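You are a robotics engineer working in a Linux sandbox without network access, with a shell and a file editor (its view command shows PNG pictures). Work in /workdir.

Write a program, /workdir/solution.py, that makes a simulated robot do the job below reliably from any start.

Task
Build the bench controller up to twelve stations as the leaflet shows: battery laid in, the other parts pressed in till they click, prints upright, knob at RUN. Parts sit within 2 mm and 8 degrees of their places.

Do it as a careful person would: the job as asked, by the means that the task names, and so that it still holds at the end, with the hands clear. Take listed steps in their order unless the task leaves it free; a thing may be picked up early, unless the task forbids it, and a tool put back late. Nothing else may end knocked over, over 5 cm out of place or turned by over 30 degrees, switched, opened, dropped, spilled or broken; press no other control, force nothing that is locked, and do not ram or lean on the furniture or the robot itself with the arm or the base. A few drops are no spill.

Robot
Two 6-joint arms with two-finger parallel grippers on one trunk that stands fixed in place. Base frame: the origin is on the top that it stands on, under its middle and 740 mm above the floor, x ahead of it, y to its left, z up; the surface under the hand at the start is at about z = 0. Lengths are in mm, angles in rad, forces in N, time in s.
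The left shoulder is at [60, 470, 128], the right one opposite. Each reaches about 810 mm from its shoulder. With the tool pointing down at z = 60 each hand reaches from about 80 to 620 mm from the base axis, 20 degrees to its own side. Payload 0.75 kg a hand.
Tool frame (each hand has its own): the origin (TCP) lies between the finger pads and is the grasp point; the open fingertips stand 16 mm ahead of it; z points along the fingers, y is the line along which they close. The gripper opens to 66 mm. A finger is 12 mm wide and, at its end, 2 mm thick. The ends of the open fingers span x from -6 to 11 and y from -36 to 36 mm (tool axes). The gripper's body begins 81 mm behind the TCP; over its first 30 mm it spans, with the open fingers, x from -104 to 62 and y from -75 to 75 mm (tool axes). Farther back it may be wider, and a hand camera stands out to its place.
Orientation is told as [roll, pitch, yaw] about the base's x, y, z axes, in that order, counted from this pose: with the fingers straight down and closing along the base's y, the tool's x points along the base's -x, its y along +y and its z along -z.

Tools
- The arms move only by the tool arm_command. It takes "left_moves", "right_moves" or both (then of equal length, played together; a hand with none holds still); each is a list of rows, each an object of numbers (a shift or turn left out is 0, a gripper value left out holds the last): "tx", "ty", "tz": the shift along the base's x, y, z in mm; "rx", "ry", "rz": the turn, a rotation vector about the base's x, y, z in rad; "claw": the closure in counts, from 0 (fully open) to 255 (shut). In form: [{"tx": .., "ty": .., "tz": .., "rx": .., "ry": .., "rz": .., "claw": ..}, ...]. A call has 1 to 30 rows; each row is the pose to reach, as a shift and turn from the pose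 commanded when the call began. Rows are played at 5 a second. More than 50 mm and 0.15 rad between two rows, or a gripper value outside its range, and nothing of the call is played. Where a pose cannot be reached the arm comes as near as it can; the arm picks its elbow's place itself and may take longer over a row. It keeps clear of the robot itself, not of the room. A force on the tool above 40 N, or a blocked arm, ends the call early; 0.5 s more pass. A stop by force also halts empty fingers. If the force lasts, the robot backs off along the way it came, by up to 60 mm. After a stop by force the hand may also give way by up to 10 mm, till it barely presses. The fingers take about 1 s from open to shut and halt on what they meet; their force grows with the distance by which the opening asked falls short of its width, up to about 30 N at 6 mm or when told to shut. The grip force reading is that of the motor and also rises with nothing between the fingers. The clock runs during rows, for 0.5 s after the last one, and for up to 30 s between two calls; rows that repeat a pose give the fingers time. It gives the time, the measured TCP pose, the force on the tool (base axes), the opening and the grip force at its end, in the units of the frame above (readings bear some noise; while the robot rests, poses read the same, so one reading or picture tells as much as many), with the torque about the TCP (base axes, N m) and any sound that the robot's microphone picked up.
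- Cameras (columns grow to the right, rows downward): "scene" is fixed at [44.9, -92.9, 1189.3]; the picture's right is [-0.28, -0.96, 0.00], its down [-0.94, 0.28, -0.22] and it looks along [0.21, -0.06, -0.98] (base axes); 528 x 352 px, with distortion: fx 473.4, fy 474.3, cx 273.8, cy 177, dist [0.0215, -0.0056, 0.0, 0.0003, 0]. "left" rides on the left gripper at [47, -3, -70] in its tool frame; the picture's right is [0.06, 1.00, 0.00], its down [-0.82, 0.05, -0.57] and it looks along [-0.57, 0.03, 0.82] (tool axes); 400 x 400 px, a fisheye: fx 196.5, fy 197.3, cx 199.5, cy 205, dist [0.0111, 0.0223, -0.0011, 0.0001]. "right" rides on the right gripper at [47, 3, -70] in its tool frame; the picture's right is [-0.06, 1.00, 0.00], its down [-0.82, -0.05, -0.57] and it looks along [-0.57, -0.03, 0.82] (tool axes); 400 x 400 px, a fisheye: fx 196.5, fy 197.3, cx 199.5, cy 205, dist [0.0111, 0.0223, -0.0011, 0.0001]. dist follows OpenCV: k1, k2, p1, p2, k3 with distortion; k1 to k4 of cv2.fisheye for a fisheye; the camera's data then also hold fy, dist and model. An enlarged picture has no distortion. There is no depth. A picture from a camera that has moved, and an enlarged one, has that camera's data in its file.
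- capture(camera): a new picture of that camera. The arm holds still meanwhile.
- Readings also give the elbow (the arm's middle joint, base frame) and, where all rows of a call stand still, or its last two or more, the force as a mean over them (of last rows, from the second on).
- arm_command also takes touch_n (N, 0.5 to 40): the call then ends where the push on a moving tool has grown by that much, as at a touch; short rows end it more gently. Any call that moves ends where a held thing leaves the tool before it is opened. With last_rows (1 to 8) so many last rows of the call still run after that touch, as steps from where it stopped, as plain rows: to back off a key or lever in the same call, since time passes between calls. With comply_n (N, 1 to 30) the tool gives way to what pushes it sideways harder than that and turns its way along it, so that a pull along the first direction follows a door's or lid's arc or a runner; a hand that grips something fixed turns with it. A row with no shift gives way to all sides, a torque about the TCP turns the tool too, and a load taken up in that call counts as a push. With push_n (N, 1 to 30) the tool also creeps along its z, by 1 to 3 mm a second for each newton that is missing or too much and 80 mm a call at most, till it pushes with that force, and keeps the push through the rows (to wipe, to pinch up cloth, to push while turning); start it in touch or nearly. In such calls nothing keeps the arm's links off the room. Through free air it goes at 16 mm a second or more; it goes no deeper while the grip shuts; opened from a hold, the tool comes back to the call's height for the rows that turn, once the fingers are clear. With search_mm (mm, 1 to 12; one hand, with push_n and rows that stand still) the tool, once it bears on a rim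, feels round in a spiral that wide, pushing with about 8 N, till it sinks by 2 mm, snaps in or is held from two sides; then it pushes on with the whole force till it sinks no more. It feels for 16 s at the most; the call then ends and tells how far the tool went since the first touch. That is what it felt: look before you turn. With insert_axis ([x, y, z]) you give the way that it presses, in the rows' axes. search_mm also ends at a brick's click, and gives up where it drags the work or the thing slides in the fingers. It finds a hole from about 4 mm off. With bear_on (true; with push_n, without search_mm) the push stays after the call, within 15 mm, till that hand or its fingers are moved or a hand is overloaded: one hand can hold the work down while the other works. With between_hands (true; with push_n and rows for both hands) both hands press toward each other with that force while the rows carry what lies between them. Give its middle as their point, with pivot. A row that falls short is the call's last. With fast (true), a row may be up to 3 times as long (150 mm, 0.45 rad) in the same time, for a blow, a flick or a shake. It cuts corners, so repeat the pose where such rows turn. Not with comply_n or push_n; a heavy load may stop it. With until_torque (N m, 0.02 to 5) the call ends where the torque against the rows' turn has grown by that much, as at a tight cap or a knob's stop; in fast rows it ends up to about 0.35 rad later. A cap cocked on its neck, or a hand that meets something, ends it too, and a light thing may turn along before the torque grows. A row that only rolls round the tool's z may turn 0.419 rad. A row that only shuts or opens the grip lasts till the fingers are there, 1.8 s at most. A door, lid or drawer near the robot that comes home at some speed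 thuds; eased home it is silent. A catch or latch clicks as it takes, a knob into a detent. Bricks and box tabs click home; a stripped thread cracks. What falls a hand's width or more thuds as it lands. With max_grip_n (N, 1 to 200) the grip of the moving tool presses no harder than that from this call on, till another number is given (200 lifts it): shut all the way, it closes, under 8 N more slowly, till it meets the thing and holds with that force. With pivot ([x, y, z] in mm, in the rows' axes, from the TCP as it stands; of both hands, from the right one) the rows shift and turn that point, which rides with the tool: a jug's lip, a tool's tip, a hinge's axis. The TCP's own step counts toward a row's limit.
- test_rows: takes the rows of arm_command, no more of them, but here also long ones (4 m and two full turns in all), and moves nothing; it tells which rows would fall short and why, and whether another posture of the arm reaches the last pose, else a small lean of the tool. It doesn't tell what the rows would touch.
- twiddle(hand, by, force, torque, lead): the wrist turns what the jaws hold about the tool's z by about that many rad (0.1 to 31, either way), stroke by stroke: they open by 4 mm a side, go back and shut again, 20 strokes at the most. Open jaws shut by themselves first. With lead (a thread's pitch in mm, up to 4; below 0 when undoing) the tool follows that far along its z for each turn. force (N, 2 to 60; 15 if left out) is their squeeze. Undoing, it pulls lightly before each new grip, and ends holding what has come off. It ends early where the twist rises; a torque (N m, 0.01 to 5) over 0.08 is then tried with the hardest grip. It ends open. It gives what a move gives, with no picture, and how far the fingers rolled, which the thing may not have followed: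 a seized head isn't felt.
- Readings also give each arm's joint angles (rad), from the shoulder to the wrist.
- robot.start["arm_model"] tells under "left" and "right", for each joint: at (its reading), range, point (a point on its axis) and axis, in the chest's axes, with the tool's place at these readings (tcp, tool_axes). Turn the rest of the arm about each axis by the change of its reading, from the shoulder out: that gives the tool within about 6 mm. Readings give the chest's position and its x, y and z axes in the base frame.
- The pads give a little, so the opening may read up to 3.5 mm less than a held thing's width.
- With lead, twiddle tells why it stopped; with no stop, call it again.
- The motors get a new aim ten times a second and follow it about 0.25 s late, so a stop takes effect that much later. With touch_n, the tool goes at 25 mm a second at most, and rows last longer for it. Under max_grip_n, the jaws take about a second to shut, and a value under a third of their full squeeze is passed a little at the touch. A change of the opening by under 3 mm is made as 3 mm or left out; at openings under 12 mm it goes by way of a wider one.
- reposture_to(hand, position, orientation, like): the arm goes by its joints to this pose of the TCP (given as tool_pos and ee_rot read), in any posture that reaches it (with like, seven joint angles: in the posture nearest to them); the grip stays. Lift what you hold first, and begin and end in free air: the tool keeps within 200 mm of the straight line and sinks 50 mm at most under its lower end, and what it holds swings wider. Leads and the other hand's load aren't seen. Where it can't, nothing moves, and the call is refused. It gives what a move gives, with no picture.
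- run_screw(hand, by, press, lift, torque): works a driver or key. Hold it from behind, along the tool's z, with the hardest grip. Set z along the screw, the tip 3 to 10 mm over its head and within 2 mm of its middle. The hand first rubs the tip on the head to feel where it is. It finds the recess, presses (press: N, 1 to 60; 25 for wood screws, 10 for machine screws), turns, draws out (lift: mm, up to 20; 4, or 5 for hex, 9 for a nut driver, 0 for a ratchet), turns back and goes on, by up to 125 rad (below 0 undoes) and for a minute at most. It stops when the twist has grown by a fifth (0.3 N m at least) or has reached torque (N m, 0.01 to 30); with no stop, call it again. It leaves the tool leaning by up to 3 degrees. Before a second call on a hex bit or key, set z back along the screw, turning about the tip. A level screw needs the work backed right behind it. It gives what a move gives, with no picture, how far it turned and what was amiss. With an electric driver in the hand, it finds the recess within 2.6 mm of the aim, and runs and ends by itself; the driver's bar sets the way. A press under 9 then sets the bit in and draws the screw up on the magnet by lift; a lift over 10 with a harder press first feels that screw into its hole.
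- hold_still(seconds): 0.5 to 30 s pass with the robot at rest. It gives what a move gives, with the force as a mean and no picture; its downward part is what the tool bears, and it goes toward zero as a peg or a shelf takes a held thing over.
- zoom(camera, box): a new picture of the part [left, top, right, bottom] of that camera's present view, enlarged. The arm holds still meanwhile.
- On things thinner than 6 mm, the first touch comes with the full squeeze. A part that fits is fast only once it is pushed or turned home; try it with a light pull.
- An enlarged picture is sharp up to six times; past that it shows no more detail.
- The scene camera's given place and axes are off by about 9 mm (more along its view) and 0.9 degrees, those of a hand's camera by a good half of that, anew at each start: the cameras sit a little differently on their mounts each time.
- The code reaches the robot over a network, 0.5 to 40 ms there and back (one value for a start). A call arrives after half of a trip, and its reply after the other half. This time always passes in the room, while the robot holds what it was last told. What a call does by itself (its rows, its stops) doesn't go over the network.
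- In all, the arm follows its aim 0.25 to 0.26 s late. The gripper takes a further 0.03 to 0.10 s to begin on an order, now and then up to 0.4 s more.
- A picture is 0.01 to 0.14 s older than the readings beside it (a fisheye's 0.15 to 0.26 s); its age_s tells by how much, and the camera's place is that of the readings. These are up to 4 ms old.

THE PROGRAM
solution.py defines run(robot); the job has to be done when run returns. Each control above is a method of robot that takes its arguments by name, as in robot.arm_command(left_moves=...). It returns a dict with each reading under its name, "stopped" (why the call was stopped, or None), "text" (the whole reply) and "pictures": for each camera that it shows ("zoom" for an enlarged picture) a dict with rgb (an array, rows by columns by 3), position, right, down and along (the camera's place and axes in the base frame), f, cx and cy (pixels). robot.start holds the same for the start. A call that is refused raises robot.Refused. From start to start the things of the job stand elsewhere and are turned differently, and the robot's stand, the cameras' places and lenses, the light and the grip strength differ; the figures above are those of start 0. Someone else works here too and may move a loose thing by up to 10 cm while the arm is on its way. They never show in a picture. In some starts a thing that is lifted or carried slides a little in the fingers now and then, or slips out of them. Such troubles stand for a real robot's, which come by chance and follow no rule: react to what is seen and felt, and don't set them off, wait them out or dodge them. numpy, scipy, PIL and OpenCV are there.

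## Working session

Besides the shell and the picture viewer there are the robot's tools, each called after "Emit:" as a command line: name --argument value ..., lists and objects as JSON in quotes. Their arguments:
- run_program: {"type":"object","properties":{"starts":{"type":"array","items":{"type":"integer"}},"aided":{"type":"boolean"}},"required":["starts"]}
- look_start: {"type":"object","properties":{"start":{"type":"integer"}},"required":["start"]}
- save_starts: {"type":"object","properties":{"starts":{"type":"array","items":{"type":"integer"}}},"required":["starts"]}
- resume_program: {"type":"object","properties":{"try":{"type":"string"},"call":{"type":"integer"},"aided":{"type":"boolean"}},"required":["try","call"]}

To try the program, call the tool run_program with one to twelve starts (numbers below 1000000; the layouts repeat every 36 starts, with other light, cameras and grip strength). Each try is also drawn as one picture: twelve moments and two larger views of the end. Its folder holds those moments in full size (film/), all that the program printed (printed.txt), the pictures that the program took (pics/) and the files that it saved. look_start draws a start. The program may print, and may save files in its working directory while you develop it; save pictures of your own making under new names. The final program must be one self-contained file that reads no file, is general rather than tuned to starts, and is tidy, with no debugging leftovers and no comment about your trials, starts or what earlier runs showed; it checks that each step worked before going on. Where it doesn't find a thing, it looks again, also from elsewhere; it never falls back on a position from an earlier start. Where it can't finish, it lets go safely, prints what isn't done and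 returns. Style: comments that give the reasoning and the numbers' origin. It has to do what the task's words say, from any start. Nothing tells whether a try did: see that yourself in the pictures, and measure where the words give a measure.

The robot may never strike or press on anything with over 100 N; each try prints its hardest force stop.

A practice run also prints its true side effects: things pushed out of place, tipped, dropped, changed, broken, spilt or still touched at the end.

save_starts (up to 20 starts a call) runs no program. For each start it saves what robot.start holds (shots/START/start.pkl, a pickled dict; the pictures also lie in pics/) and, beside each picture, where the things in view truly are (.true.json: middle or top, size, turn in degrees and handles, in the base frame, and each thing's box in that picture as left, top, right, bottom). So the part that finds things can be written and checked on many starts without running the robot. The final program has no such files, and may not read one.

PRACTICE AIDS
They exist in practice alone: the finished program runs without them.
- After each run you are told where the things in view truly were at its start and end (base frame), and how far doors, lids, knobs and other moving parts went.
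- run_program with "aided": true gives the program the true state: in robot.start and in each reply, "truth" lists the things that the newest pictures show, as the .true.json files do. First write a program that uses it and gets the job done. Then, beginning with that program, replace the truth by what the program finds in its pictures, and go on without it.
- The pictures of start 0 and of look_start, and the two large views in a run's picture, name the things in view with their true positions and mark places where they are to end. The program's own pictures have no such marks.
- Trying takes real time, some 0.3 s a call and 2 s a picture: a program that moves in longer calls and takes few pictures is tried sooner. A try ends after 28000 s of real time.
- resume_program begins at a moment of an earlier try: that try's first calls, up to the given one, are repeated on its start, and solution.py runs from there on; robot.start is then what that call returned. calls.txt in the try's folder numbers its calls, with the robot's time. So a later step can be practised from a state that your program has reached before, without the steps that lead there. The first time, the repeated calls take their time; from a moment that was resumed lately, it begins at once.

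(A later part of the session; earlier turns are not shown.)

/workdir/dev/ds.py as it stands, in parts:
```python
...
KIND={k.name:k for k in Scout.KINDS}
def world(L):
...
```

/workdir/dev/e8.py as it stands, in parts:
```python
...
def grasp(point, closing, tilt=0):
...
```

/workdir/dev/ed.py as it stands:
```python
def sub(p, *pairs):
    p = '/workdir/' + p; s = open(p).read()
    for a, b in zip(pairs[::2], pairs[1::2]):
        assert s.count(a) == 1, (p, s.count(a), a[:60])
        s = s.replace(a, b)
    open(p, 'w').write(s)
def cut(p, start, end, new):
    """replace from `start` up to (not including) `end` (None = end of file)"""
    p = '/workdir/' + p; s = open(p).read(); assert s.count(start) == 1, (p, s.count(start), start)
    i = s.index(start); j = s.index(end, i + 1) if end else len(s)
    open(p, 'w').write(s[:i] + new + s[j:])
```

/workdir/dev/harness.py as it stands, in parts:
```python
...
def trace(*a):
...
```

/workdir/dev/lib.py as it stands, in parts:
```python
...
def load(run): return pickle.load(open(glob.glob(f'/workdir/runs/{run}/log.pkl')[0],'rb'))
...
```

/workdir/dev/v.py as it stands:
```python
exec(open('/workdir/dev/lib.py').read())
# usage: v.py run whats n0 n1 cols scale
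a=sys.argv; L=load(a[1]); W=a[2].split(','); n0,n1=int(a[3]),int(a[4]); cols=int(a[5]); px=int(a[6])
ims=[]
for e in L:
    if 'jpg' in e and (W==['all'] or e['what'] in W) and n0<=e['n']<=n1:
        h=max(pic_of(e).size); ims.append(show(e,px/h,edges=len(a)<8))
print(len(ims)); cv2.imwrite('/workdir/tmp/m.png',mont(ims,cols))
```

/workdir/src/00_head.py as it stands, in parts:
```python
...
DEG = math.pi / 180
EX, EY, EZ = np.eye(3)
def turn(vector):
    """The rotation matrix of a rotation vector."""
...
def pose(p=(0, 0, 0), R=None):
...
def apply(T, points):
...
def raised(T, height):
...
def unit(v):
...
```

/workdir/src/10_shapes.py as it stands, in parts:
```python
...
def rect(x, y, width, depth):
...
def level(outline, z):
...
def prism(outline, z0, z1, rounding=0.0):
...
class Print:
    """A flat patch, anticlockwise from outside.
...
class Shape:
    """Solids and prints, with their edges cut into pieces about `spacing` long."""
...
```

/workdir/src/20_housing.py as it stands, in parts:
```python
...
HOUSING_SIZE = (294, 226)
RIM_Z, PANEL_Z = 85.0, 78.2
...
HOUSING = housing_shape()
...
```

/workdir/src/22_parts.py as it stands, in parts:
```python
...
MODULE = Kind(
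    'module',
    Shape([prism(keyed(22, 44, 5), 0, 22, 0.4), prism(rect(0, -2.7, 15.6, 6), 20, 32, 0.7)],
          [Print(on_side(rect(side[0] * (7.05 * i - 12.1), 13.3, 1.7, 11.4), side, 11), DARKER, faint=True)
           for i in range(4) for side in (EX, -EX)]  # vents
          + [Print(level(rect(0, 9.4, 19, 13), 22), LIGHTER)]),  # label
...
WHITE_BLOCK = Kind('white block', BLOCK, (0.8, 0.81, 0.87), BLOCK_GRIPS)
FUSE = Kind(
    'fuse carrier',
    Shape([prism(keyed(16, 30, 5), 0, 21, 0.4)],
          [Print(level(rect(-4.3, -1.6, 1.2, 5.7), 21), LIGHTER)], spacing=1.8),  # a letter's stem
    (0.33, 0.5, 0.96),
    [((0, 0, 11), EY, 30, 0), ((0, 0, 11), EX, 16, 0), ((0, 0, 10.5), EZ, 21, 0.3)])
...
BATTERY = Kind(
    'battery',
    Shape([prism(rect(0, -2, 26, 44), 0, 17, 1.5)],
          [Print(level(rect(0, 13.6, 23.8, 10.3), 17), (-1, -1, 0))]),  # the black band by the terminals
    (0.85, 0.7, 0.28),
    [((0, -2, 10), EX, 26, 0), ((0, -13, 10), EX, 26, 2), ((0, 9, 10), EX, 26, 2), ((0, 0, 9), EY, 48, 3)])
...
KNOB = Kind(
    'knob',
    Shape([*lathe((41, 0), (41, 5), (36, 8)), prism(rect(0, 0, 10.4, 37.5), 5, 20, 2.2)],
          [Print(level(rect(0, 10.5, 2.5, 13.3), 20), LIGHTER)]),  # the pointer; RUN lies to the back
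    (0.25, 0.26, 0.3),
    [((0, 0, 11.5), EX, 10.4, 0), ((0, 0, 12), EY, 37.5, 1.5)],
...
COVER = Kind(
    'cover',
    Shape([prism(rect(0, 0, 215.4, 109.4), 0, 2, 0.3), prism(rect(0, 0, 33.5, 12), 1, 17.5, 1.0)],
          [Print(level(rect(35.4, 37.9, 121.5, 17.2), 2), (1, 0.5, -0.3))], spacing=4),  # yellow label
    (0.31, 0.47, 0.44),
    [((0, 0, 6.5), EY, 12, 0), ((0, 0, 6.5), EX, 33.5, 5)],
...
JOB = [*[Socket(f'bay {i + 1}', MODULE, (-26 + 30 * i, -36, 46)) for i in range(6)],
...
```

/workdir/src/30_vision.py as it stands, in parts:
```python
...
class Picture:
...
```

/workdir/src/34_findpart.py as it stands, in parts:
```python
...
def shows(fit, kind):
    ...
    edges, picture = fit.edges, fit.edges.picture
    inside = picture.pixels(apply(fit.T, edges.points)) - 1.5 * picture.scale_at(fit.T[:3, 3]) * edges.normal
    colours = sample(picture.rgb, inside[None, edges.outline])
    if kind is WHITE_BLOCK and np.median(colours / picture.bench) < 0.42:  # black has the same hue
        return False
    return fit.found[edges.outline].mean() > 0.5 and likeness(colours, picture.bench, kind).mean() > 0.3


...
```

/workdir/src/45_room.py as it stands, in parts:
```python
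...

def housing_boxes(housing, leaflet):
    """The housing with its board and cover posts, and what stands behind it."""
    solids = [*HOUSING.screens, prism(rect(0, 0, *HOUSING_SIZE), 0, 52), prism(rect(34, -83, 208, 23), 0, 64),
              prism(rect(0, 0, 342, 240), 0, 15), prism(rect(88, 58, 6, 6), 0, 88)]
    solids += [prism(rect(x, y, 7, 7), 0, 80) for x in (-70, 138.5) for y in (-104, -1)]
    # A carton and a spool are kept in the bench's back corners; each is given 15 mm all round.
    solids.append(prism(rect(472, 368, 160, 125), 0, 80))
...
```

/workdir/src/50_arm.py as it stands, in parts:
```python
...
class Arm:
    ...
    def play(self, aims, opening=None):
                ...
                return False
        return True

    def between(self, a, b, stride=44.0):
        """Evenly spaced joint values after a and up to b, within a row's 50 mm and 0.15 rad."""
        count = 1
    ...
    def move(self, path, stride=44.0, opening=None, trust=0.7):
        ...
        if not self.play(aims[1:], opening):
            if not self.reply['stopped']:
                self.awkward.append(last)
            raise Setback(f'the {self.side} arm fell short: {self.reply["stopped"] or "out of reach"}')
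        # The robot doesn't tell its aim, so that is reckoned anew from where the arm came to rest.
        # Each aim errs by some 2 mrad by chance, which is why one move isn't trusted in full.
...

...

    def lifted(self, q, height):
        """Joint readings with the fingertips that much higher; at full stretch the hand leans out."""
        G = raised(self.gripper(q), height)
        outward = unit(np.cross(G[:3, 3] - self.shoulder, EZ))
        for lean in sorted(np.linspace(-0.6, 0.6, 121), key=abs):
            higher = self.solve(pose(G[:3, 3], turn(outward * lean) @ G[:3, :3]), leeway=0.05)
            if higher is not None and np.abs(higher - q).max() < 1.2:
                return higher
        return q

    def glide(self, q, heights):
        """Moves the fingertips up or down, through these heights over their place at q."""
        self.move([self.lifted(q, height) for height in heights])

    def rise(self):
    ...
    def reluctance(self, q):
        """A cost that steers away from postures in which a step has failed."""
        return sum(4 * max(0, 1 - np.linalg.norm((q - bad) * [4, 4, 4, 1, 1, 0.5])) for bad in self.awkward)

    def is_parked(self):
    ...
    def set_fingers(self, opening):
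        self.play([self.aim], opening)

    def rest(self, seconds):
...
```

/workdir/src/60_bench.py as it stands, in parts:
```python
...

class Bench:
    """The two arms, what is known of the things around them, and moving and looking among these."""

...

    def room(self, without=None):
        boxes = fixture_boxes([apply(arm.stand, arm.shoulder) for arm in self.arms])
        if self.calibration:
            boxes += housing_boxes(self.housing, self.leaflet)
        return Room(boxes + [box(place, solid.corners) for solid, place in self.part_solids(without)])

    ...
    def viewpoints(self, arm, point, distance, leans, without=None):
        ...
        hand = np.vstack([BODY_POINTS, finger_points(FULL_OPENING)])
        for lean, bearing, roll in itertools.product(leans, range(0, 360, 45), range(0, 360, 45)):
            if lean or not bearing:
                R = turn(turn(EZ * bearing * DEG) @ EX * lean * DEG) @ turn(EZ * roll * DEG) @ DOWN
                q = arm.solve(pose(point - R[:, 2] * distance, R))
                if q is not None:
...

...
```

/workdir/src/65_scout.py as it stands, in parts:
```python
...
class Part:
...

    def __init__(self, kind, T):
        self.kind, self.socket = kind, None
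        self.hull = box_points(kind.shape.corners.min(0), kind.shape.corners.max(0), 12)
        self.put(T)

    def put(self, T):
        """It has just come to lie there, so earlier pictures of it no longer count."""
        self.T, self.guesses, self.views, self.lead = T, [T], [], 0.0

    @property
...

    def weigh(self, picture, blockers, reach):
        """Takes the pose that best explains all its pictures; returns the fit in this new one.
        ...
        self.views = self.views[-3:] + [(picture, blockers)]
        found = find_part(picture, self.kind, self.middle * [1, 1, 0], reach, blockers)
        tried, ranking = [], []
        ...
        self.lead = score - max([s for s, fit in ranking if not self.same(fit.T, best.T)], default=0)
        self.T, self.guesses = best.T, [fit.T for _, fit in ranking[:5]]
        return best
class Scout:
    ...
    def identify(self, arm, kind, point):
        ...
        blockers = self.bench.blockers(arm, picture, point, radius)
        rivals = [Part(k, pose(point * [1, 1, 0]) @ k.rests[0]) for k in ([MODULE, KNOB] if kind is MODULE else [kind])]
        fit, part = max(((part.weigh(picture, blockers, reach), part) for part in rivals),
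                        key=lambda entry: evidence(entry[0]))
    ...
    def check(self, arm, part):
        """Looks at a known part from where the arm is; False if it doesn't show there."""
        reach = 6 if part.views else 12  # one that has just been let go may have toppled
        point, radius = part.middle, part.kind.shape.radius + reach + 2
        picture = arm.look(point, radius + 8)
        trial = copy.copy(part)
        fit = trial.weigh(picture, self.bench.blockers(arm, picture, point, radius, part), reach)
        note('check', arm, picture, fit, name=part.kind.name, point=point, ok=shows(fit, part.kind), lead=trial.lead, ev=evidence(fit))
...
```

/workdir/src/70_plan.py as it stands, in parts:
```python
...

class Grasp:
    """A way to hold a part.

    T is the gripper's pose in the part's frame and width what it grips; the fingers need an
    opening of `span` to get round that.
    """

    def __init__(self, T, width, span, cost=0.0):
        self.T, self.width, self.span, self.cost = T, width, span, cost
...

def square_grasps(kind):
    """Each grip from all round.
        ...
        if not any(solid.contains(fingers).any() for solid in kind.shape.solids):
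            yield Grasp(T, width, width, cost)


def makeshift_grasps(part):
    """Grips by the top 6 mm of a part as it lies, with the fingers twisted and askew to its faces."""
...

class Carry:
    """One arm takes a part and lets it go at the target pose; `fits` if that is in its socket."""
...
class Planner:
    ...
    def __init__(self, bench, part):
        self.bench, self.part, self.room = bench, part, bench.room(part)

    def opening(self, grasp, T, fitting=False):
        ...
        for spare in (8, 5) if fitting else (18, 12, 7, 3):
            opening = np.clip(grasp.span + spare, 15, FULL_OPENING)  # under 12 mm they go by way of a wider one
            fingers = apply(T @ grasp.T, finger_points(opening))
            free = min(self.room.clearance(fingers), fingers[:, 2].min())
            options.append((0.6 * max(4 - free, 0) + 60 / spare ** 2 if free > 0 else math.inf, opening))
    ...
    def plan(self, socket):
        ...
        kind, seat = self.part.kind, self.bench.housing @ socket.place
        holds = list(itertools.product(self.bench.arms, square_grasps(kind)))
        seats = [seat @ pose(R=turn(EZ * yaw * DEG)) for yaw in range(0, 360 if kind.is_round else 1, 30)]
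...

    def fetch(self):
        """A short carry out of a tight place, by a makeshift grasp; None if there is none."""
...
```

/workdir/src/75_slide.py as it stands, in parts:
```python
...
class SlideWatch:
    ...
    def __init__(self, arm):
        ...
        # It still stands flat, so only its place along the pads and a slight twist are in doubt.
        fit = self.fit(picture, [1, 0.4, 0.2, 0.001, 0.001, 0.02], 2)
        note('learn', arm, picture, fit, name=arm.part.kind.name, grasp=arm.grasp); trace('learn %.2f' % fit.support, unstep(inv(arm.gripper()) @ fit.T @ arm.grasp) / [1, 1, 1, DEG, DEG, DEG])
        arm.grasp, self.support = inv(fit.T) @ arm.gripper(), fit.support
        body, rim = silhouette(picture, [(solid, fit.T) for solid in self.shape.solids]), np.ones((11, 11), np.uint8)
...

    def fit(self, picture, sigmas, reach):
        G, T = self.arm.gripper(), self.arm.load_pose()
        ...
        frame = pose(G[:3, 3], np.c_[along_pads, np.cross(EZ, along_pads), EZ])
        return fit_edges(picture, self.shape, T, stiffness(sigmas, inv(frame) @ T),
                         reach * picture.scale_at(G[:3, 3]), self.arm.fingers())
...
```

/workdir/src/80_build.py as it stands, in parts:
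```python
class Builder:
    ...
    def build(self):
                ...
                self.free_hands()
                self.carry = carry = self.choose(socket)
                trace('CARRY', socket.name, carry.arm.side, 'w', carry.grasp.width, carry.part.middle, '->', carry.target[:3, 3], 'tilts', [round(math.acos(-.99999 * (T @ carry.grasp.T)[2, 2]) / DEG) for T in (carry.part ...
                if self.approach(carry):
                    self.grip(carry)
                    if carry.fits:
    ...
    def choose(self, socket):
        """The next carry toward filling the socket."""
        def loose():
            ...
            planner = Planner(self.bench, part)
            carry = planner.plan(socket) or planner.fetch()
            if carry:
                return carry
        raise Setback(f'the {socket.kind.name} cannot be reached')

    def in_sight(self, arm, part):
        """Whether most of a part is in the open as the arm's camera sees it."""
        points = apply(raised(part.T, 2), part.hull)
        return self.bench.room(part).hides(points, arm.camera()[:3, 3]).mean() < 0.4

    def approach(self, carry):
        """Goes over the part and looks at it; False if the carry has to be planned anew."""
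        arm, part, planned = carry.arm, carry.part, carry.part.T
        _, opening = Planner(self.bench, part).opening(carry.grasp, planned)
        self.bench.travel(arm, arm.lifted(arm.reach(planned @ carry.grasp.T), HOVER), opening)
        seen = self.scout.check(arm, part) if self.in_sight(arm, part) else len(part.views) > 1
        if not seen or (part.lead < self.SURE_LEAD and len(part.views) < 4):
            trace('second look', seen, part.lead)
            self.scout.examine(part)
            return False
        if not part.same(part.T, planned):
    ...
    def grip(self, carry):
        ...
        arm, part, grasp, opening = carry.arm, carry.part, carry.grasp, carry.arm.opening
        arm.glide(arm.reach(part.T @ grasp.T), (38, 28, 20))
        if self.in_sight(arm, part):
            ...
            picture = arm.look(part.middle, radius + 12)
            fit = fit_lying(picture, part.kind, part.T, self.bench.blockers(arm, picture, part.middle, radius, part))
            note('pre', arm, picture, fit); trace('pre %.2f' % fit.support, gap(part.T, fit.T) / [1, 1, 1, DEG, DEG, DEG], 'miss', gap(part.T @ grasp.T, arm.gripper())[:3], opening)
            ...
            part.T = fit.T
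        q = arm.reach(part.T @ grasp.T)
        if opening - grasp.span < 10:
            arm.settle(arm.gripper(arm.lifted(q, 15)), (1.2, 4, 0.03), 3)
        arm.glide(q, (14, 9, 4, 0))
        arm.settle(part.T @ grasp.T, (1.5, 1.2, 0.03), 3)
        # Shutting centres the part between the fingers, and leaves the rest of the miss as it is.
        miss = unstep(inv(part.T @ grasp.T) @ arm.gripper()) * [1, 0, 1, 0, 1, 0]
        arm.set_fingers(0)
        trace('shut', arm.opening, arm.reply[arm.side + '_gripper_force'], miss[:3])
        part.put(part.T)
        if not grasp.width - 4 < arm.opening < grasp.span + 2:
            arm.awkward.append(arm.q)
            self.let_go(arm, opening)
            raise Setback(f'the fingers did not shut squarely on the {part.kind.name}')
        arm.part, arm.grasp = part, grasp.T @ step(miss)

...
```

```bash
cd /workdir && export OMP_NUM_THREADS=1 && awk '$1>=280 && $1<=335' runs/016_start2/trace.txt | cut -c1-150; echo; awk '$1>=280 && $1<=330' runs/016_start14/trace.txt | cut -c1-150; python dev/v.py 016_start2 check,pre 288 312 5 256; cp tmp/m.png tmp/m1.png;  python dev/v.py 016_start14 check,pre 288 312 5 256; python -c "
import cv2,numpy as np
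cv2.imwrite('tmp/m.png',np.vstack([cv2.imread('tmp/m1.png'),cv2.imread('tmp/m.png')]))"
```

```text
 280  362.7 shut 42.7 33.2 [-0.1 -0.   0.1]
 284  371.9 put [ 1.4 -0.8  3.9  0.   0.   0.7] 13.9
 288  375.5 plan cost 5.8 take 0.6
 288  375.5 CARRY bay 1 left w 6 [ 86.3 119.4  11.3] -> [ 85. 120.   0.] tilts [39, 51] lead 77
 295  389.9 pre 0.78 [0.1 0.1 0.  0.  0.1 0.1] miss [-1.2 -0.3 19.9] 23.8
 299  393.8    > stopped in row 1 (left hand): the force on the tool passed its limit at 46 N (the readings are from after the stop); the commanded po
 299  393.8 SETBACK bay 1 the left arm fell short: stopped in row 1 (left hand): the force on the tool passed its limit at 46 N (the readings are from
 300  395.5 plan cost 5.7 take 0.6
 300  395.5 CARRY bay 1 left w 6 [ 86.  119.2  11.4] -> [ 85. 120.   0.] tilts [38, 51] lead 102
 303  399.5 second look False 101.50477973513864
 310  410.7 SETBACK bay 1 the module is not where it was
 314  414.6 plan cost 5.7 take 0.6
 314  414.6 CARRY bay 1 left w 6 [ 87.2 114.   11.1] -> [ 85. 120.   0.] tilts [38, 51] lead 74
 320  423.9 pre 0.78 [ 0.5 -0.2  0.   0.   0.  -0.1] miss [-0.2 -0.5 19.5] 23.5
 322  426.5 shut 5.8 32.7 [-0.6  0.  -0.2]
 326  435.7 put [-0.8 -0.3  1.1  0.3  0.3  0.3] 6.5
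 330  439.4 plan cost 1.1 take 0.2
 330  439.4 CARRY bay 1 left w 6 [ 83.8 120.3  16.1] -> [274.2 124.2  45.9] tilts [1, 0] lead 108

 283  363.0 put [-0.1  0.5  2.8  0.2 -0.   0.2] 5.4
 287  366.9 plan cost 5.8 take 0.6
 287  366.9 CARRY bay 3 left w 6 [ 84.8 135.7  11.5] -> [ 85. 135.   0.] tilts [39, 51] lead 101
 294  380.4 pre 0.79 [ 0.1 -0.1  0.1  0.1 -0.  -0. ] miss [-0.6 -0.7 19.5] 23.7
 299  384.7    > stopped in row 1 (left hand): the force on the tool passed its limit at 40 N (the readings are from after the stop); the commanded po
 299  384.7 shut 24.0 0.4 [ 6.7  0.  -3.5]
 301  387.1 SETBACK bay 3 the fingers did not shut squarely on the module
 301  387.1 plan cost 6.1 take 1.3
 301  387.1 CARRY bay 3 left w 6 [ 84.9 135.7  11.6] -> [ 85. 135.   0.] tilts [51, 39] lead 0
 308  399.3 pre 0.75 [-0.3 -0.   0.1 -0.1 -0.2 -0.1] miss [-1.9  1.  18.8] 23.7
 310  401.9 shut 5.7 33.5 [-0.9  0.  -0.6]
 314  411.3 put [ 0.3 -1.6  0.6  0.  -0.2  0.3] 6.4
 318  415.3 plan cost 1.1 take 0.2
 318  415.3 CARRY bay 3 left w 6 [ 84.3 132.8  16. ] -> [319.1  68.8  46. ] tilts [0, 0] lead 46
 324  421.6 pre 0.82 [-0.3  0.   0.  -0.1 -0.1 -0. ] miss [-0.1 -1.4 21.7] 23.7
 326  424.2 shut 5.7 32.9 [-0.7  0.   0.2]
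 328  425.2 learn 0.86 [ 0.2  0.4 -0.2 -0.   0.   0.1]
6
4
```

View /workdir/tmp/m.png

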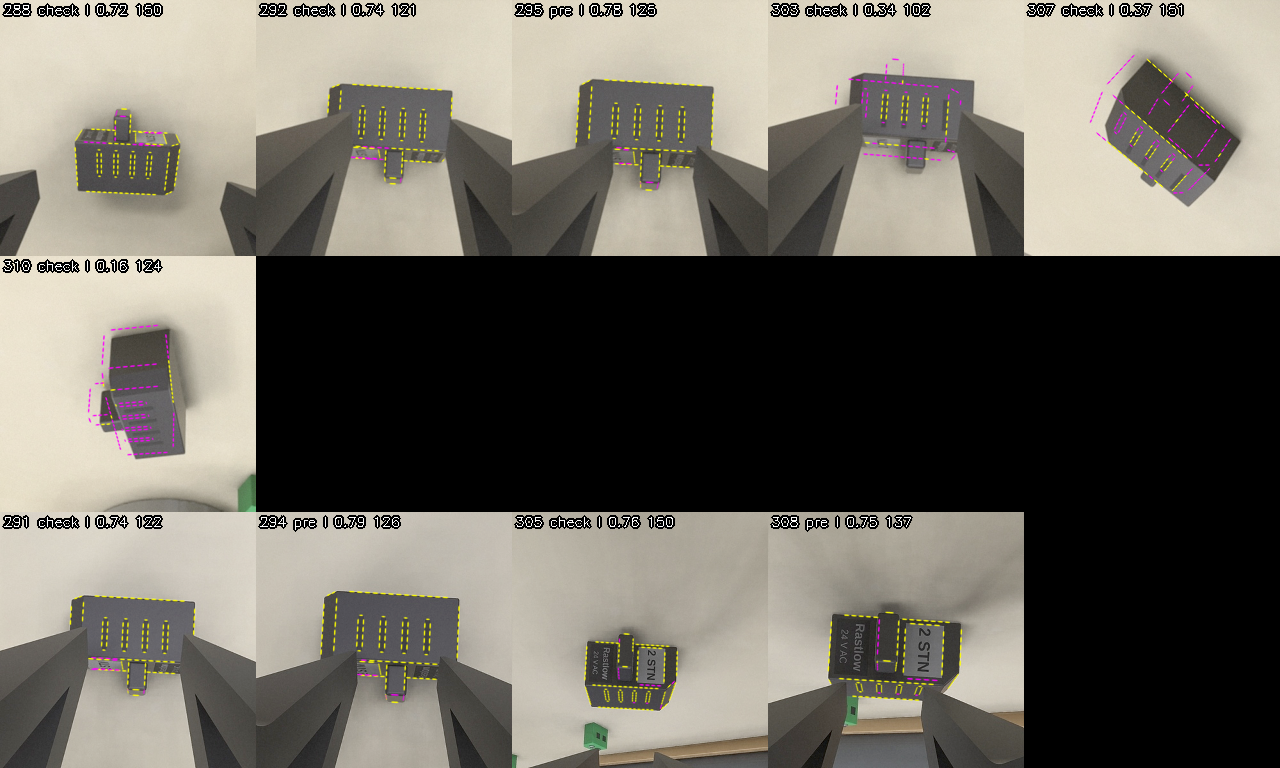

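```bash
cd /workdir && export OMP_NUM_THREADS=1 && python dev/calls.py 016_start10 533 547 | cut -c1-210; python dev/force.py 016_start10 left 543 | head -8; cat dev/t8.py; python dev/v.py 016_start10 check,pre 526 565 4 320
```

```text
533 r 16 last [-221.2 -429.4  134.8] claw None G [ 271.9 -458.5  265.9] z [ 0.08  0.04 -1.  ] q [0.0, -0.509, 1.875, 0.011, 1.755, 1.504] F [2.7, 0.2, 2.2] w 65.5   
534 l 20 last [ 262.1 -429.1 -155.7] claw 93 G [523.4  44.5  93.5] z [ 0.04 -0.51 -0.86] q [-0.618, 0.798, 0.817, -0.453, 1.185, 0.425] F [-7.8, 5.8, -0.6] w 41.9   
535 l 3 last [ -9.8 -47.9 -35.8] claw 93 G [516.1  -3.3  57.8] z [ 0.02 -0.56 -0.83] q [-0.673, 0.933, 0.702, -0.511, 1.131, 0.625] F [-9.3, 7.2, -0.8] w 41.9   
536 hold_still 
538 l 4 last [  0.8   3.2 -27.4] claw None G [521.7  -1.9  41.1] z [ 0.02 -0.58 -0.81] q [-0.66, 0.942, 0.753, -0.552, 1.067, 0.668] F [1.6, -1.5, 7.7] w 41.9   
539 hold_still 
541 l 5 last [ -5.5  -3.2 -23.1] claw None G [525.3   2.6  20.9] z [ 0.03 -0.58 -0.82] q [-0.653, 0.961, 0.78, -0.558, 1.031, 0.703] F [7.7, -1.5, 11.8] w 41.9   
542 l 1 last [-7.2 -4.  -3.2] claw None G [525.    2.2  21.1] z [ 0.02 -0.58 -0.82] q [-0.653, 0.961, 0.779, -0.561, 1.031, 0.708] F [5.2, -1.0, 8.4] w 41.4   
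543 l 1 last [-5.1 -3.6 -2.6] claw None G [524.6   1.7  21.3] z [ 0.02 -0.58 -0.82] q [-0.653, 0.964, 0.774, -0.562, 1.037, 0.71] F [6.6, -0.6, 9.6] w 41.2   
544 l 1 last [-4.5 -2.8 -3. ] claw None G [524.6   1.7  21.3] z [ 0.02 -0.58 -0.82] q [-0.654, 0.963, 0.776, -0.561, 1.034, 0.709] F [11.4, -4.1, 13.6] w 41.2   
545 l 1 last [0. 0. 0.] claw 255 G [514.   -5.3  16.2] z [ 0.01 -0.57 -0.82] q [-0.674, 0.966, 0.783, -0.555, 1.035, 0.73] F [2.6, 0.9, 10.8] w 0.0   
546 l 1 last [0. 0. 0.] claw 93 G [524.7   2.5  18.6] z [ 0.02 -0.57 -0.82] q [-0.654, 0.965, 0.778, -0.557, 1.032, 0.727] F [5.4, -2.7, -0.5] w 40.9   OUT
547 l 6 last [ 0.1  0.  53.9] claw None G [525.6  13.9  24.7] z [ 0.05 -0.55 -0.83] q [-0.65, 0.913, 0.848, -0.522, 1.007, 0.698] F [16.4, -6.0, -12.5] w 39.4   
F [ 6.6 -0.6  9.6] M [  80.  370. -120.]
base [457.  16.   0.] gripper [ 48. -53.   8.] housing [-60.  98.   0.]
base [470.  15.  20.] gripper [ 31. -45.  -7.] housing [-58. 112.  20.]
base [484.  13.  40.] gripper [ 14. -37. -23.] housing [-57. 126.  40.]
base [498.  12.  60.] gripper [ -3. -29. -38.] housing [-55. 140.  60.]
base [512.  11.  80.] gripper [-20. -21. -53.] housing [-54. 153.  80.]
base [525.  10. 100.] gripper [-37. -13. -69.] housing [-53. 167. 100.]
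base [539.   8. 120.] gripper [-54.  -5. -84.] housing [-51. 181. 120.]
exec(open('/workdir/dev/ds.py').read())
rng=np.random.default_rng(int(sys.argv[1]));L=load('015_start10');b=world(L)
n=0
while n<int(sys.argv[2]):
    hx,hy=rng.uniform(305,372),rng.uniform(-150,150);lv=rng.uniform(211,247)
    b.calibration.housing=pose((hx,hy,0),turn(EZ*-90*DEG));b.leaflet=pose((rng.uniform(-50,50),lv,0),turn(EZ*rng.uniform(-6,6)*DEG)@turn(EX*LEAFLET_SLOPE))
    k=[MODULE,MODULE,GREEN_BLOCK,BATTERY,FUSE,KNOB][rng.integers(6)];rest=k.rests[1+rng.integers(2)] if k in(MODULE,FUSE) else k.rests[0]
    p=Part(k,pose((hx+rng.uniform(135,185),rng.uniform(-130,130),0),turn(EZ*rng.uniform(0,6.3)))@rest);b.parts=[p]
    r=math.hypot(p.middle[0]-60,470-abs(p.middle[1]))
    if not 615<r<668 or b.room(p).clearance(apply(p.T,p.hull))<6: continue
    n+=1;P=Planner(b,p);c=min(P.rate(a,g,p.T) for a in b.arms for g in square_grasps(k));o=''
    if c>6:
        t=time.time();c2,a,g=min([(P.rate(a,g,p.T),a,g) for g in makeshift_grasps(p) for a in b.arms],key=lambda x:x[0])
        G=p.T@g.T;o='%.1f w%d span %d tilt %d skew %d gc %.1f %.0fs'%(c2,g.width,g.span,math.acos(-G[2,2]*.9999)/DEG,G[2,1]/DEG,g.cost,time.time()-t)
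        print(k.name[:3],'v %d leaf %d r %d'%(p.middle[0]-hx,lv,r),'%.1f'%c,o)
8
```

View /workdir/tmp/m.png

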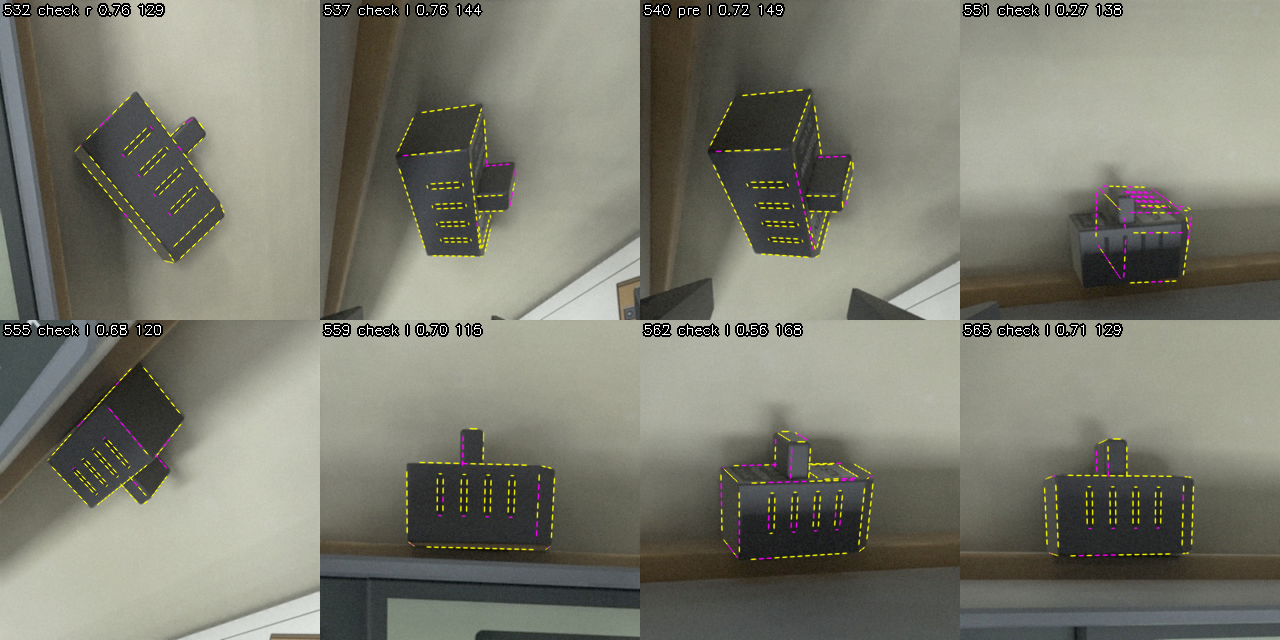

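```bash
cd /workdir && export OMP_NUM_THREADS=1
python - <<'EOF'
exec(open('dev/ed.py').read())
sub('src/22_parts.py',
"""    Shape([prism(rect(0, -2, 26, 44), 0, 17, 1.5)],
          [Print(level(rect(0, 13.6, 23.8, 10.3), 17), (-1, -1, 0))]),  # the black band by the terminals
""","""    Shape([prism(rect(0, -1.5, 26, 45), 0, 16.2, 1.5)],
          [Print(level(rect(0, 14.15, 24, 10.9), 17), (-1, -1, 0))],  # the black band by the studs
          screens=[prism(rect(-6.4, 22.5, 6, 3), 5.5, 11.5), prism(rect(6.4, 22.5, 8.6, 3), 4, 13)]),
""")
sub('src/34_findpart.py',
"""    inside = picture.pixels(apply(fit.T, edges.points)) - 1.5 * picture.scale_at(fit.T[:3, 3]) * edges.normal
    colours = sample(picture.rgb, inside[None, edges.outline])
    if kind is WHITE_BLOCK and np.median(colours / picture.bench) < 0.42:  # black has the same hue
        return False
    return fit.found[edges.outline].mean() > 0.5 and likeness(colours, picture.bench, kind).mean() > 0.3
""","""    rim = picture.pixels(apply(fit.T, edges.points[edges.outline]))
    out = 1.5 * picture.scale_at(fit.T[:3, 3]) * edges.normal[edges.outline]
    inside, outside = sample(picture.rgb, np.array([rim - out, rim + out]))
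    if kind is WHITE_BLOCK and np.median(inside / picture.bench) < 0.42:  # black has the same hue
        return False
    if kind is BATTERY and likeness(outside, picture.bench, COVER).mean() > 0.3:  # the cover's yellow label
        return False
    return fit.found[edges.outline].mean() > 0.5 and likeness(inside, picture.bench, kind).mean() > 0.3
""")
sub('src/45_room.py',
'''def housing_boxes(housing, leaflet):
    """The housing with its board and cover posts, and what stands behind it."""
    solids = [*HOUSING.screens, prism(rect(0, 0, *HOUSING_SIZE), 0, 52), prism(rect(34, -83, 208, 23), 0, 64),
              prism(rect(0, 0, 342, 240), 0, 15), prism(rect(88, 58, 6, 6), 0, 88)]
    solids += [prism(rect(x, y, 7, 7), 0, 80) for x in (-70, 138.5) for y in (-104, -1)]
''','''def housing_boxes(housing, leaflet, hollow):
    """The housing on its board, and what stands behind it.

    Its thin walls could pass between the hand's points, so it is hollow only for reaching in.
    """
    solids = [prism(rect(0, 0, *HOUSING_SIZE), 0, 52 if hollow else RIM_Z), prism(rect(0, 0, 342, 240), 0, 15),
              prism(rect(88, 58, 6, 6), 0, 88)]
    if hollow:  # the walls, the terminals' ledge and the cover's posts
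        solids += [*HOUSING.screens, prism(rect(34, -83, 208, 23), 0, 64)]
        solids += [prism(rect(x, y, 7, 7), 0, 80) for x in (-70, 138.5) for y in (-104, -1)]
''')
sub('src/60_bench.py',
"def room(self, without=None):","def room(self, without=None, hollow=False):",
"housing_boxes(self.housing, self.leaflet)","housing_boxes(self.housing, self.leaflet, hollow)")
sub('src/70_plan.py',
"        self.bench, self.part, self.room = bench, part, bench.room(part)\n",
"        self.bench, self.part = bench, part\n        self.room, self.inside = bench.room(part), bench.room(part, hollow=True)\n",
"free = min(self.room.clearance(fingers), fingers[:, 2].min())",
"free = min((self.inside if T[2, 3] > 45 else self.room).clearance(fingers), fingers[:, 2].min())")
sub('src/50_arm.py',
"""                return True
            self.move([self.reach(gripper)], trust=0.6)
        return False
""","""                return
            if self.push() > 12:  # more than friction feigns: it bears on something
                return
            self.move([self.reach(gripper)], trust=0.6)
""",
'''    def lifted(self, q, height):
        """Joint readings with the fingertips that much higher; at full stretch the hand leans out."""
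        G = raised(self.gripper(q), height)
        outward = unit(np.cross(G[:3, 3] - self.shoulder, EZ))
        for lean in sorted(np.linspace(-0.6, 0.6, 121), key=abs):
            higher = self.solve(pose(G[:3, 3], turn(outward * lean) @ G[:3, :3]), leeway=0.05)
            if higher is not None and np.abs(higher - q).max() < 1.2:
                return higher
        return q

    def glide(self, q, heights):
        """Moves the fingertips up or down, through these heights over their place at q."""
        self.move([self.lifted(q, height) for height in heights])
''','''    def lifted(self, q, height, slant=0.0):
        """Joint readings with the fingertips that much higher; at full stretch the hand leans out.

        With a slant of 1, the lowest 14 mm of that way lie about along the fingers.
        """
        G = self.gripper(q)
        G[:3, 3] += [*(-slant * min(height, 14) * G[:2, 2]), height]
        outward = unit(np.cross(G[:3, 3] - self.shoulder, EZ))
        for lean in sorted(np.linspace(-0.7, 0.7, 141), key=abs):
            higher = self.solve(pose(G[:3, 3], turn(outward * lean) @ G[:3, :3]), leeway=0.05)
            # Long moves are less exact, so high up the elbow is kept more bent.
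            if higher is not None and np.abs(higher - q).max() < 1.2 and higher[2] > min(0.4 + height / 400, 0.7):
                return higher
        return q

    def glide(self, q, heights, slant=0.0):
        """Moves the fingertips up or down, through these heights over their place at q."""
        self.move([self.lifted(q, height, slant) for height in heights])
''',
'''        """A cost that steers away from postures in which a step has failed."""
        return sum(4 * max(0, 1 - np.linalg.norm((q - bad) * [4, 4, 4, 1, 1, 0.5])) for bad in self.awkward)
''','''        """A cost that steers away from postures in which steps have failed, and bars them after three."""
        failures = sum(max(0, 1 - np.linalg.norm((q - bad) * [4, 4, 4, 1, 1, 0.5])) for bad in self.awkward)
        return 6 * failures ** 2 if failures < 2.4 else math.inf
''',
"""        self.play([self.aim], opening)
""","""        if not self.play([self.aim], opening):  # a stop by force halts the fingers and takes the push off
            self.play([self.aim], opening)
""",
"""            if not self.reply['stopped']:
                self.awkward.append(last)
            raise Setback(f'the {self.side} arm fell short: {self.reply["stopped"] or "out of reach"}')
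""","""            if 'held thing' not in self.reply['text']:
                self.awkward.append(last)
            raise Setback((self.reply['stopped'] or f'the {self.side} arm fell short').split(';')[0])
""")
sub('src/80_build.py',
"(38, 28, 20))","(38, 28, 20), slant=0.7)",
"""        q = arm.reach(part.T @ grasp.T)
        if opening - grasp.span < 10:
            arm.settle(arm.gripper(arm.lifted(q, 15)), (1.2, 4, 0.03), 3)
        arm.glide(q, (14, 9, 4, 0))
""","""        part.put(part.T)
        q = arm.reach(part.T @ grasp.T)
        if opening - grasp.span < 10:
            arm.settle(arm.gripper(arm.lifted(q, 15, slant=0.7)), (1.2, 4, 0.03), 3)
        arm.glide(q, (14, 9, 4, 0), slant=0.7)
""",
"""        arm.set_fingers(0)
        trace('shut', arm.opening, arm.reply[arm.side + '_gripper_force'], miss[:3])
        part.put(part.T)
""","""        if np.linalg.norm(miss[:3]) > 5:
            arm.awkward.append(q)
            raise Setback(f'the fingers did not get round the {part.kind.name}')
        arm.set_fingers(0)
        trace('shut', arm.opening, arm.reply[arm.side + '_gripper_force'], miss[:3])
""","""            arm.awkward.append(arm.q)
            self.let_go""","""            arm.awkward.append(q)
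            self.let_go""")
sub('src/75_slide.py',
"""        fit = self.fit(picture, [1, 0.4, 0.2, 0.001, 0.001, 0.02], 2)
""","""        fit = max((self.fit(picture, [1, 0.4, 0.2, 0.001, 0.001, 0.02], reach, shift)
                   for reach, shift in ((2, 0), (2, 3), (2, -3), (5, 0))), key=lambda fit: fit.support)
""",
"""        arm.grasp, self.support = inv""","""        if fit.support < 0.42:  # a right fit finds over half of the edges, a wrong one a third at most
            raise Setback(f'the {arm.part.kind.name} sits askew in the fingers')
        arm.grasp, self.support = inv""",
"def fit(self, picture, sigmas, reach):","def fit(self, picture, sigmas, reach, shift=0.0):",
"fit_edges(picture, self.shape, T, stiffness","fit_edges(picture, self.shape, pose(along_pads * shift) @ T, stiffness")
EOF
cat > dev/t10.py <<'EOF'
exec(open('/workdir/dev/ds.py').read())
L=load('016_start10');b=world(L);print(b.housing[:3,3],b.leaflet[:3,3]);hx=b.housing[0,3]
k=KIND[sys.argv[1]];rest=k.rests[1] if k in(MODULE,FUSE) else k.rests[0];GS=list(square_grasps(k))
for v in (140,155,170,185):
    for y in (0,40,80,120,160):
        s=''
        for yaw in range(0,360,15):
            p=Part(k,pose((hx+v,-y,0),turn(EZ*yaw*DEG))@rest);b.parts=[p];P=Planner(b,p)
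            if P.room.clearance(apply(p.T,p.hull))<0: s+=' ';continue
            c=min(P.rate(a,g,p.T) for a in b.arms for g in GS);s+='.' if c>99 else '#' if c>9.5 else '%d'%round(c)
        print(v,'%3d'%y,s)
EOF
python dev/t10.py module > tmp/o1 & python dev/t10.py battery > tmp/o2; wait; paste tmp/o1 tmp/o2
```

```text
[359.04 -44.91   0.04] [ 16. 211.   0.]	[359.04 -44.91   0.04] [ 16. 211.   0.]
140   0 .           .           	140   0 ..         ...         .
140  40 .           .           	140  40 ..         ...         .
140  80 .           .           	140  80 ..         ...         .
140 120 3           .           	140 120 ..         ...         .
140 160 1           1           	140 160 44         344         3
155   0 ........................	155   0 ........................
155  40 5...................6...	155  40 #.......8...#.......9...
155  80 346..5447....54.#5336.65	155  80 955.96458...954.#6458...
155 120 113221114472012221114231	155 120 332120003#64332120004764
155 160 002121014201012211113010	155 160 332010003434332000003443
170   0 ........................	170   0 ........................
170  40 ...........6..7.....6.74	170  40 .......8..#7..#.....5..6
170  80 225..3235.4323#..4236.33	170  80 26...2225.3226...3225.42
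170 120 223332223321112222223322	170 120 123222116521123221116512
170 160 001111112100002111112100	170 160 010000005401010000005401
185   0 ..         ...         .	185   0 ..         ...         .
185  40 ..         ...         .	185  40 ..         ...         .
185  80 32    3    222    3    3	185  80 65.        265.        2
185 120 22    2    222    2    2	185 120 25.   2   1125.   2   11
185 160 12    1    111    1    2	185 160 222   1   11222   1   11
```

```bash
cd /workdir && export OMP_NUM_THREADS=1 && cat > dev/t11.py <<'EOF'
exec(open('/workdir/dev/ds.py').read())
L=load('016_start10');b=world(L);hx=b.housing[0,3];room=b.room();a=b.arms[0];z=float(sys.argv[1])
hand=np.vstack([BODY_POINTS,finger_points(0)])
RS=[(l,be,r,turn(turn(EZ*be*DEG)@EX*l*DEG)@turn(EZ*r*DEG)@DOWN) for l in range(0,56,5) for be in range(150,271,10) for r in range(0,360,15)]
for v in (130,140,150,160,170,180):
    s=''
    for y in (-100,-60,-30,0,40,80):
        best=(-99,0,0,0)
        for l,be,r,R in RS:
            q=a.solve(pose((hx+v,y,z),R))
            if q is not None: best=max(best,(room.clearance(apply(pose((hx+v,y,z),R),hand)),l,be,r))
        s+='%4.0f (%2d %3d %3d)'%best
    print(v,s)
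EOF
python dev/t11.py 12 > tmp/o1 & python dev/t11.py 22 > tmp/o2; wait; cat tmp/o1 tmp/o2
python - <<'EOF'
import json,glob,numpy as np
for k in range(36):
    fs=glob.glob(f'/workdir/shots/{k}/pics/*scene*.true.json')
    if not fs: continue
    d=json.load(open(fs[0]));T=[v for v in d.values() if isinstance(v,list)][0]
    H=[t for t in T if 'hous' in t['name'] or 'controller' in t['name']]
    print(k,[(t['name'][:12],t['centre'][:2]) for t in H],[(t['name'][-7:],t['centre'][:2],t['yaw']) for t in T if t['centre'][0]>440 and abs(t['centre'][1])<110 and t['centre'][2]<20])
EOF
```

```text
130  -19 (50 180 285)  -7 (45 170 285)  -2 (35 170 270)   4 (45 160 180)   8 (35 150 270)   9 (35 150 270)
140  -18 (55 180 300)  -5 (40 180 285)   1 (40 170 285)   8 (40 160 195)  16 (35 150 165)  16 (35 150 225)
150  -19 (50 190 300)  -5 (35 190 285)   2 (45 170 300)   8 (25 180 180)  21 (30 160 195)  23 (20 150 180)
160  -15 (50 190 300)  -1 (45 180 300)   3 (40 180 300)   8 (25 180 180)  24 (20 170 180)  25 (20 170 210)
170  -10 (55 190 315)  -2 (40 190 300)   3 (35 190 300)   8 (30 180 195)  22 (20 180 180)  28 (10 190 180)
180  -11 (50 200 315)   2 (45 190 315)   3 (40 190 315)   9 (30 190 300)  17 (20 190 195)  25 (55 200 270)
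130  -15 (50 180 285)  -5 (45 170 270)   0 (55 160 285)   7 (45 160 180)  12 (50 150 210)  12 (50 150 225)
140  -15 (45 190 285)  -1 (50 170 285)   6 (35 170 180)  11 (45 160 195)  18 (35 150 195)  19 (35 150 210)
150  -16 (50 190 285)  -2 (45 180 285)   5 (35 180 285)  15 (30 170 180)  22 (30 160 180)  24 (30 160 195)
160   -9 (50 190 300)   3 (45 180 300)   8 (30 190 285)  16 (30 180 285)  25 (30 170 195)  27 (15 160 180)
170  -10 (55 190 315)   2 (45 190 300)   7 (40 180 300)  14 (30 180 195)  28 (20 180 165)  30 (10 180 195)
180  -10 (50 200 315)   2 (45 190 315)   8 (40 190 300)  14 (30 190 300)  27 (20 190 195)  29 (45 190 150)
0 [] [(' module', [519.0, 34.0], -1.0)]
1 [] [('l block', [520.0, -55.0], 154.0)]
2 [] [('l block', [447.0, 55.0], -54.0)]
3 [] []
4 [] [('battery', [521.0, 34.0], 163.0), (' module', [538.0, -66.0], 36.0)]
5 [] [('l block', [542.0, -75.0], 122.0)]
6 [] []
7 [] [('l block', [539.0, -50.0], -134.0)]
8 [] [('battery', [533.0, 28.0], -92.0)]
9 [] []
10 [] [('or link', [533.0, 88.0], -165.0)]
11 [] []
12 [] [(' module', [544.0, -28.0], 179.0)]
13 [] [('l block', [511.0, -85.0], -36.0)]
14 [] [('l block', [558.0, 35.0], -172.0)]
15 [] [('battery', [532.0, 24.0], -50.0)]
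16 [] [(' module', [492.0, 55.0], 59.0)]
17 [] [('l block', [534.0, -73.0], -20.0)]
```

```bash
cd /workdir && export OMP_NUM_THREADS=1 && cp -r src tmp/src_016 && python - <<'EOF'
exec(open('dev/ed.py').read())
cut('src/70_plan.py','class Grasp:','def square_grasps','''class Grasp:
    """A way to hold a part: T is the gripper's pose in the part's frame, and width what it grips."""

    def __init__(self, T, width, cost):
        self.T, self.width, self.cost = T, width, cost


''')
cut('src/70_plan.py','def makeshift_grasps','class Carry','')
sub('src/70_plan.py','Grasp(T, width, width, cost)','Grasp(T, width, cost)','grasp.span + spare','grasp.width + spare',
    'def square_grasps(kind)','def grasps(kind)','square_grasps(kind)))','grasps(kind)))')
cut('src/70_plan.py','    def fetch(self):',None,'''    def shove(self):
        """A push with shut fingertips that gets the part out of a tight place.

        It returns an arm and its joint readings at every 10 mm of the push, or None.
        """
        bench, middle, hull = self.bench, self.part.middle * [1, 1, 0], apply(self.part.T, self.part.hull)
        goals = self.free_spots((1, lambda left, right, way: 0.4 * way
                                 + np.abs(np.minimum(left, right) - 370).clip(min=170)))
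        hand, crowded = np.vstack([BODY_POINTS, finger_points(0)]), bench.room()
        attitudes = [(lean, R) for lean in (0, 15, 25, 32, 40, 48) for R in leaning(lean, 15)]
        best_merit, best = -math.inf, None
        for goal, angle in itertools.product(goals, range(0, 360, 15)):
            way = bench.housing[:3, :3] @ turn(EZ * angle * DEG) @ EX
            gains = [np.linalg.norm(goal - middle) - np.linalg.norm(goal - middle - way * length)
                     for length in itertools.takewhile(lambda length: self.room.clearance(hull + way * length)
                                                       > min(self.room.clearance(hull), 4) - 1, range(0, 81, 10))]
            if max(gains) < 12:
                continue
            # The fingers come down 20 mm behind the part, so their first 10 mm move nothing.
            start, gains = middle + way * (((hull - middle) @ way).min() - 20) + EZ * 10, [0, *gains]
            for arm, (lean, R) in itertools.product(bench.arms, attitudes):
                path, free = [], 12
                for k, gain in enumerate(gains):
                    q = arm.solve(pose(start + way * 10 * k, R))
                    free = 0 if q is None else min(free, bench.leeway(arm, q, self.room if k else crowded, hand))
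                    if free < 3:
                        break
                    path = [*path, q]
                    merit = gain + 4 * free - 0.4 * lean - 10 * arm.reluctance(path[0])
                    if gain > 12 and merit > best_merit:
                        best_merit, best = merit, (arm, path)
        return best
''')
sub('src/60_bench.py',
'''class Bench:''','''def leaning(lean, spacing):
    """The tool's axes at a lean, for all bearings and rolls so many degrees apart."""
    return [turn(turn(EZ * bearing * DEG) @ EX * lean * DEG) @ turn(EZ * roll * DEG) @ DOWN
            for bearing in range(0, 360 if lean else 1, spacing) for roll in range(0, 360, spacing)]


class Bench:''',
'''        for lean, bearing, roll in itertools.product(leans, range(0, 360, 45), range(0, 360, 45)):
            if lean or not bearing:
                R = turn(turn(EZ * bearing * DEG) @ EX * lean * DEG) @ turn(EZ * roll * DEG) @ DOWN
''','''        for lean in leans:
            for R in leaning(lean, 45):
''')
sub('src/65_scout.py',
'''    def put(self, T):
        """It has just come to lie there, so earlier pictures of it no longer count."""
        self.T, self.guesses, self.views, self.lead = T, [T], [], 0.0
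''','''    def put(self, T, doubt=12):
        """It has just come to lie within so many mm of there, so earlier pictures no longer count."""
        self.T, self.doubt, self.guesses, self.views, self.lead = T, doubt, [T], [], 0.0
''',
"def weigh(self, picture, blockers, reach):","def weigh(self, picture, blockers):",
"self.middle * [1, 1, 0], reach, blockers)","self.middle * [1, 1, 0], self.doubt, blockers)",
"self.T, self.guesses = best.T, [","self.T, self.doubt, self.guesses = best.T, 6, [",
"    def __init__(self, kind, T):\n","    def __init__(self, kind, T, doubt=12):\n",
"        self.put(T)\n","        self.put(T, doubt)\n",
"""        rivals = [Part(k, pose(point * [1, 1, 0]) @ k.rests[0]) for k in ([MODULE, KNOB] if kind is MODULE else [kind])]
        fit, part = max(((part.weigh(picture, blockers, reach), part)""",
"""        rivals = [Part(k, pose(point * [1, 1, 0]) @ k.rests[0], reach)
                  for k in ([MODULE, KNOB] if kind is MODULE else [kind])]
        fit, part = max(((part.weigh(picture, blockers), part)""",
"""        reach = 6 if part.views else 12  # one that has just been let go may have toppled
        point, radius = part.middle, part.kind.shape.radius + reach + 2
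""","""        point, radius = part.middle, part.kind.shape.radius + part.doubt + 2
""","radius, part), reach)","radius, part))")
sub('src/80_build.py',
"""                self.carry = carry = self.choose(socket)
""","""                self.carry = carry = self.choose(socket)
                if carry is None:
                    continue
""",
'"""The next carry toward filling the socket."""','"""The next carry toward filling the socket; None if a part had to be pushed into reach first."""',
"""            carry = planner.plan(socket) or planner.fetch()
            if carry:
                return carry
        raise Setback(f'the {socket.kind.name} cannot be reached')
""",'''            carry = planner.plan(socket)
            push = None if carry else planner.shove()
            if push:
                self.shove(part, *push)
            if carry or push:
                return carry
        raise Setback(f'the {socket.kind.name} cannot be reached')

    def shove(self, part, arm, path):
        """Slides a part along the bench with shut fingertips, and looks where it has got to."""
        trace('SHOVE', arm.side, part.middle, arm.gripper(path[0])[:3, 3], arm.gripper(path[-1])[:3, 3], arm.gripper(path[0])[:3, 2])
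        self.bench.travel(arm, arm.lifted(path[0], HOVER), opening=0)
        arm.glide(path[0], (38, 26, 16, 8, 3, 0))
        arm.settle(arm.gripper(path[0]), (2, 2.5, 0.05), 2)
        moved = arm.gripper(path[-1])[:3, 3] - arm.gripper(path[2])[:3, 3]
        part.put(pose(moved) @ part.T, doubt=30)
        arm.move(path[1:])
        arm.glide(path[-2], (4, 10, 19, 31, 45))
        self.scout.examine(part)
''',
"opening - grasp.span < 10","opening - grasp.width < 10","grasp.span + 2","grasp.width + 2")
EOF
sed -i 's/square_grasps/grasps/g' dev/*.py
cat > dev/t12.py <<'EOF'
exec(open('/workdir/dev/ds.py').read())
L=load('016_start10');b=world(L)
E=[e for e in L if e['what']=='parts']
for e in (E[-21:][1],E[-1]):
    b.parts=[Part(KIND[n],T) for n,T,l in e['parts']]
    for p,s in zip(b.parts,e['sockets']): p.socket=s and [j for j in JOB if j.name==s][0]
    p=[p for p in b.parts if p.kind is MODULE and not p.socket][0]
    for i in range(5):
        t=time.time();P=Planner(b,p)
        if P.plan(JOB[5]): print('ok at',p.middle);break
        r=P.shove()
        if not r: print('none',p.middle);break
        a,path=r;A,B=a.gripper(path[0]),a.gripper(path[-1]);print(p.middle,a.side,A[:3,3],B[:3,3],A[:3,2],A[:3,1],'%.1fs'%(time.time()-t))
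        p.put(pose(B[:3,3]-a.gripper(path[1])[:3,3])@p.T)
print([(p.kind.name,p.middle.round()) for p in b.parts if p.middle[0]>450])
EOF
python dev/t12.py
```

```text
[512.82   9.1   11.06] right [513.34 -38.11  10.02] [512.9    1.89  10.  ] [-0.    0.42 -0.91] [-0.   -0.91 -0.42] 2.0s
[512.49  39.1   11.05] left [513.01  -8.11  10.02] [512.57  31.88  10.  ] [-0.   -0.42 -0.91] [-0.   -0.91  0.42] 1.4s
none [512.16  69.1   11.04]
[494.95   6.81  11.06] right [495.42 -35.58  10.02] [494.98   4.41  10.  ] [-0.14  0.51 -0.85] [-0.04 -0.86 -0.51] 2.4s
none [494.62  36.81  11.04]
[('cap', array([518., 171.,   8.])), ('cover', array([ 516., -403.,    9.])), ('battery', array([ 471., -375.,   13.])), ('battery', array([ 473., -330.,   13.])), ('green block', array([ 493., -252.,    9.])), ('module', array([495.,  37.,  11.])), ('sensor link', array([535.,  95.,   9.]))]
```

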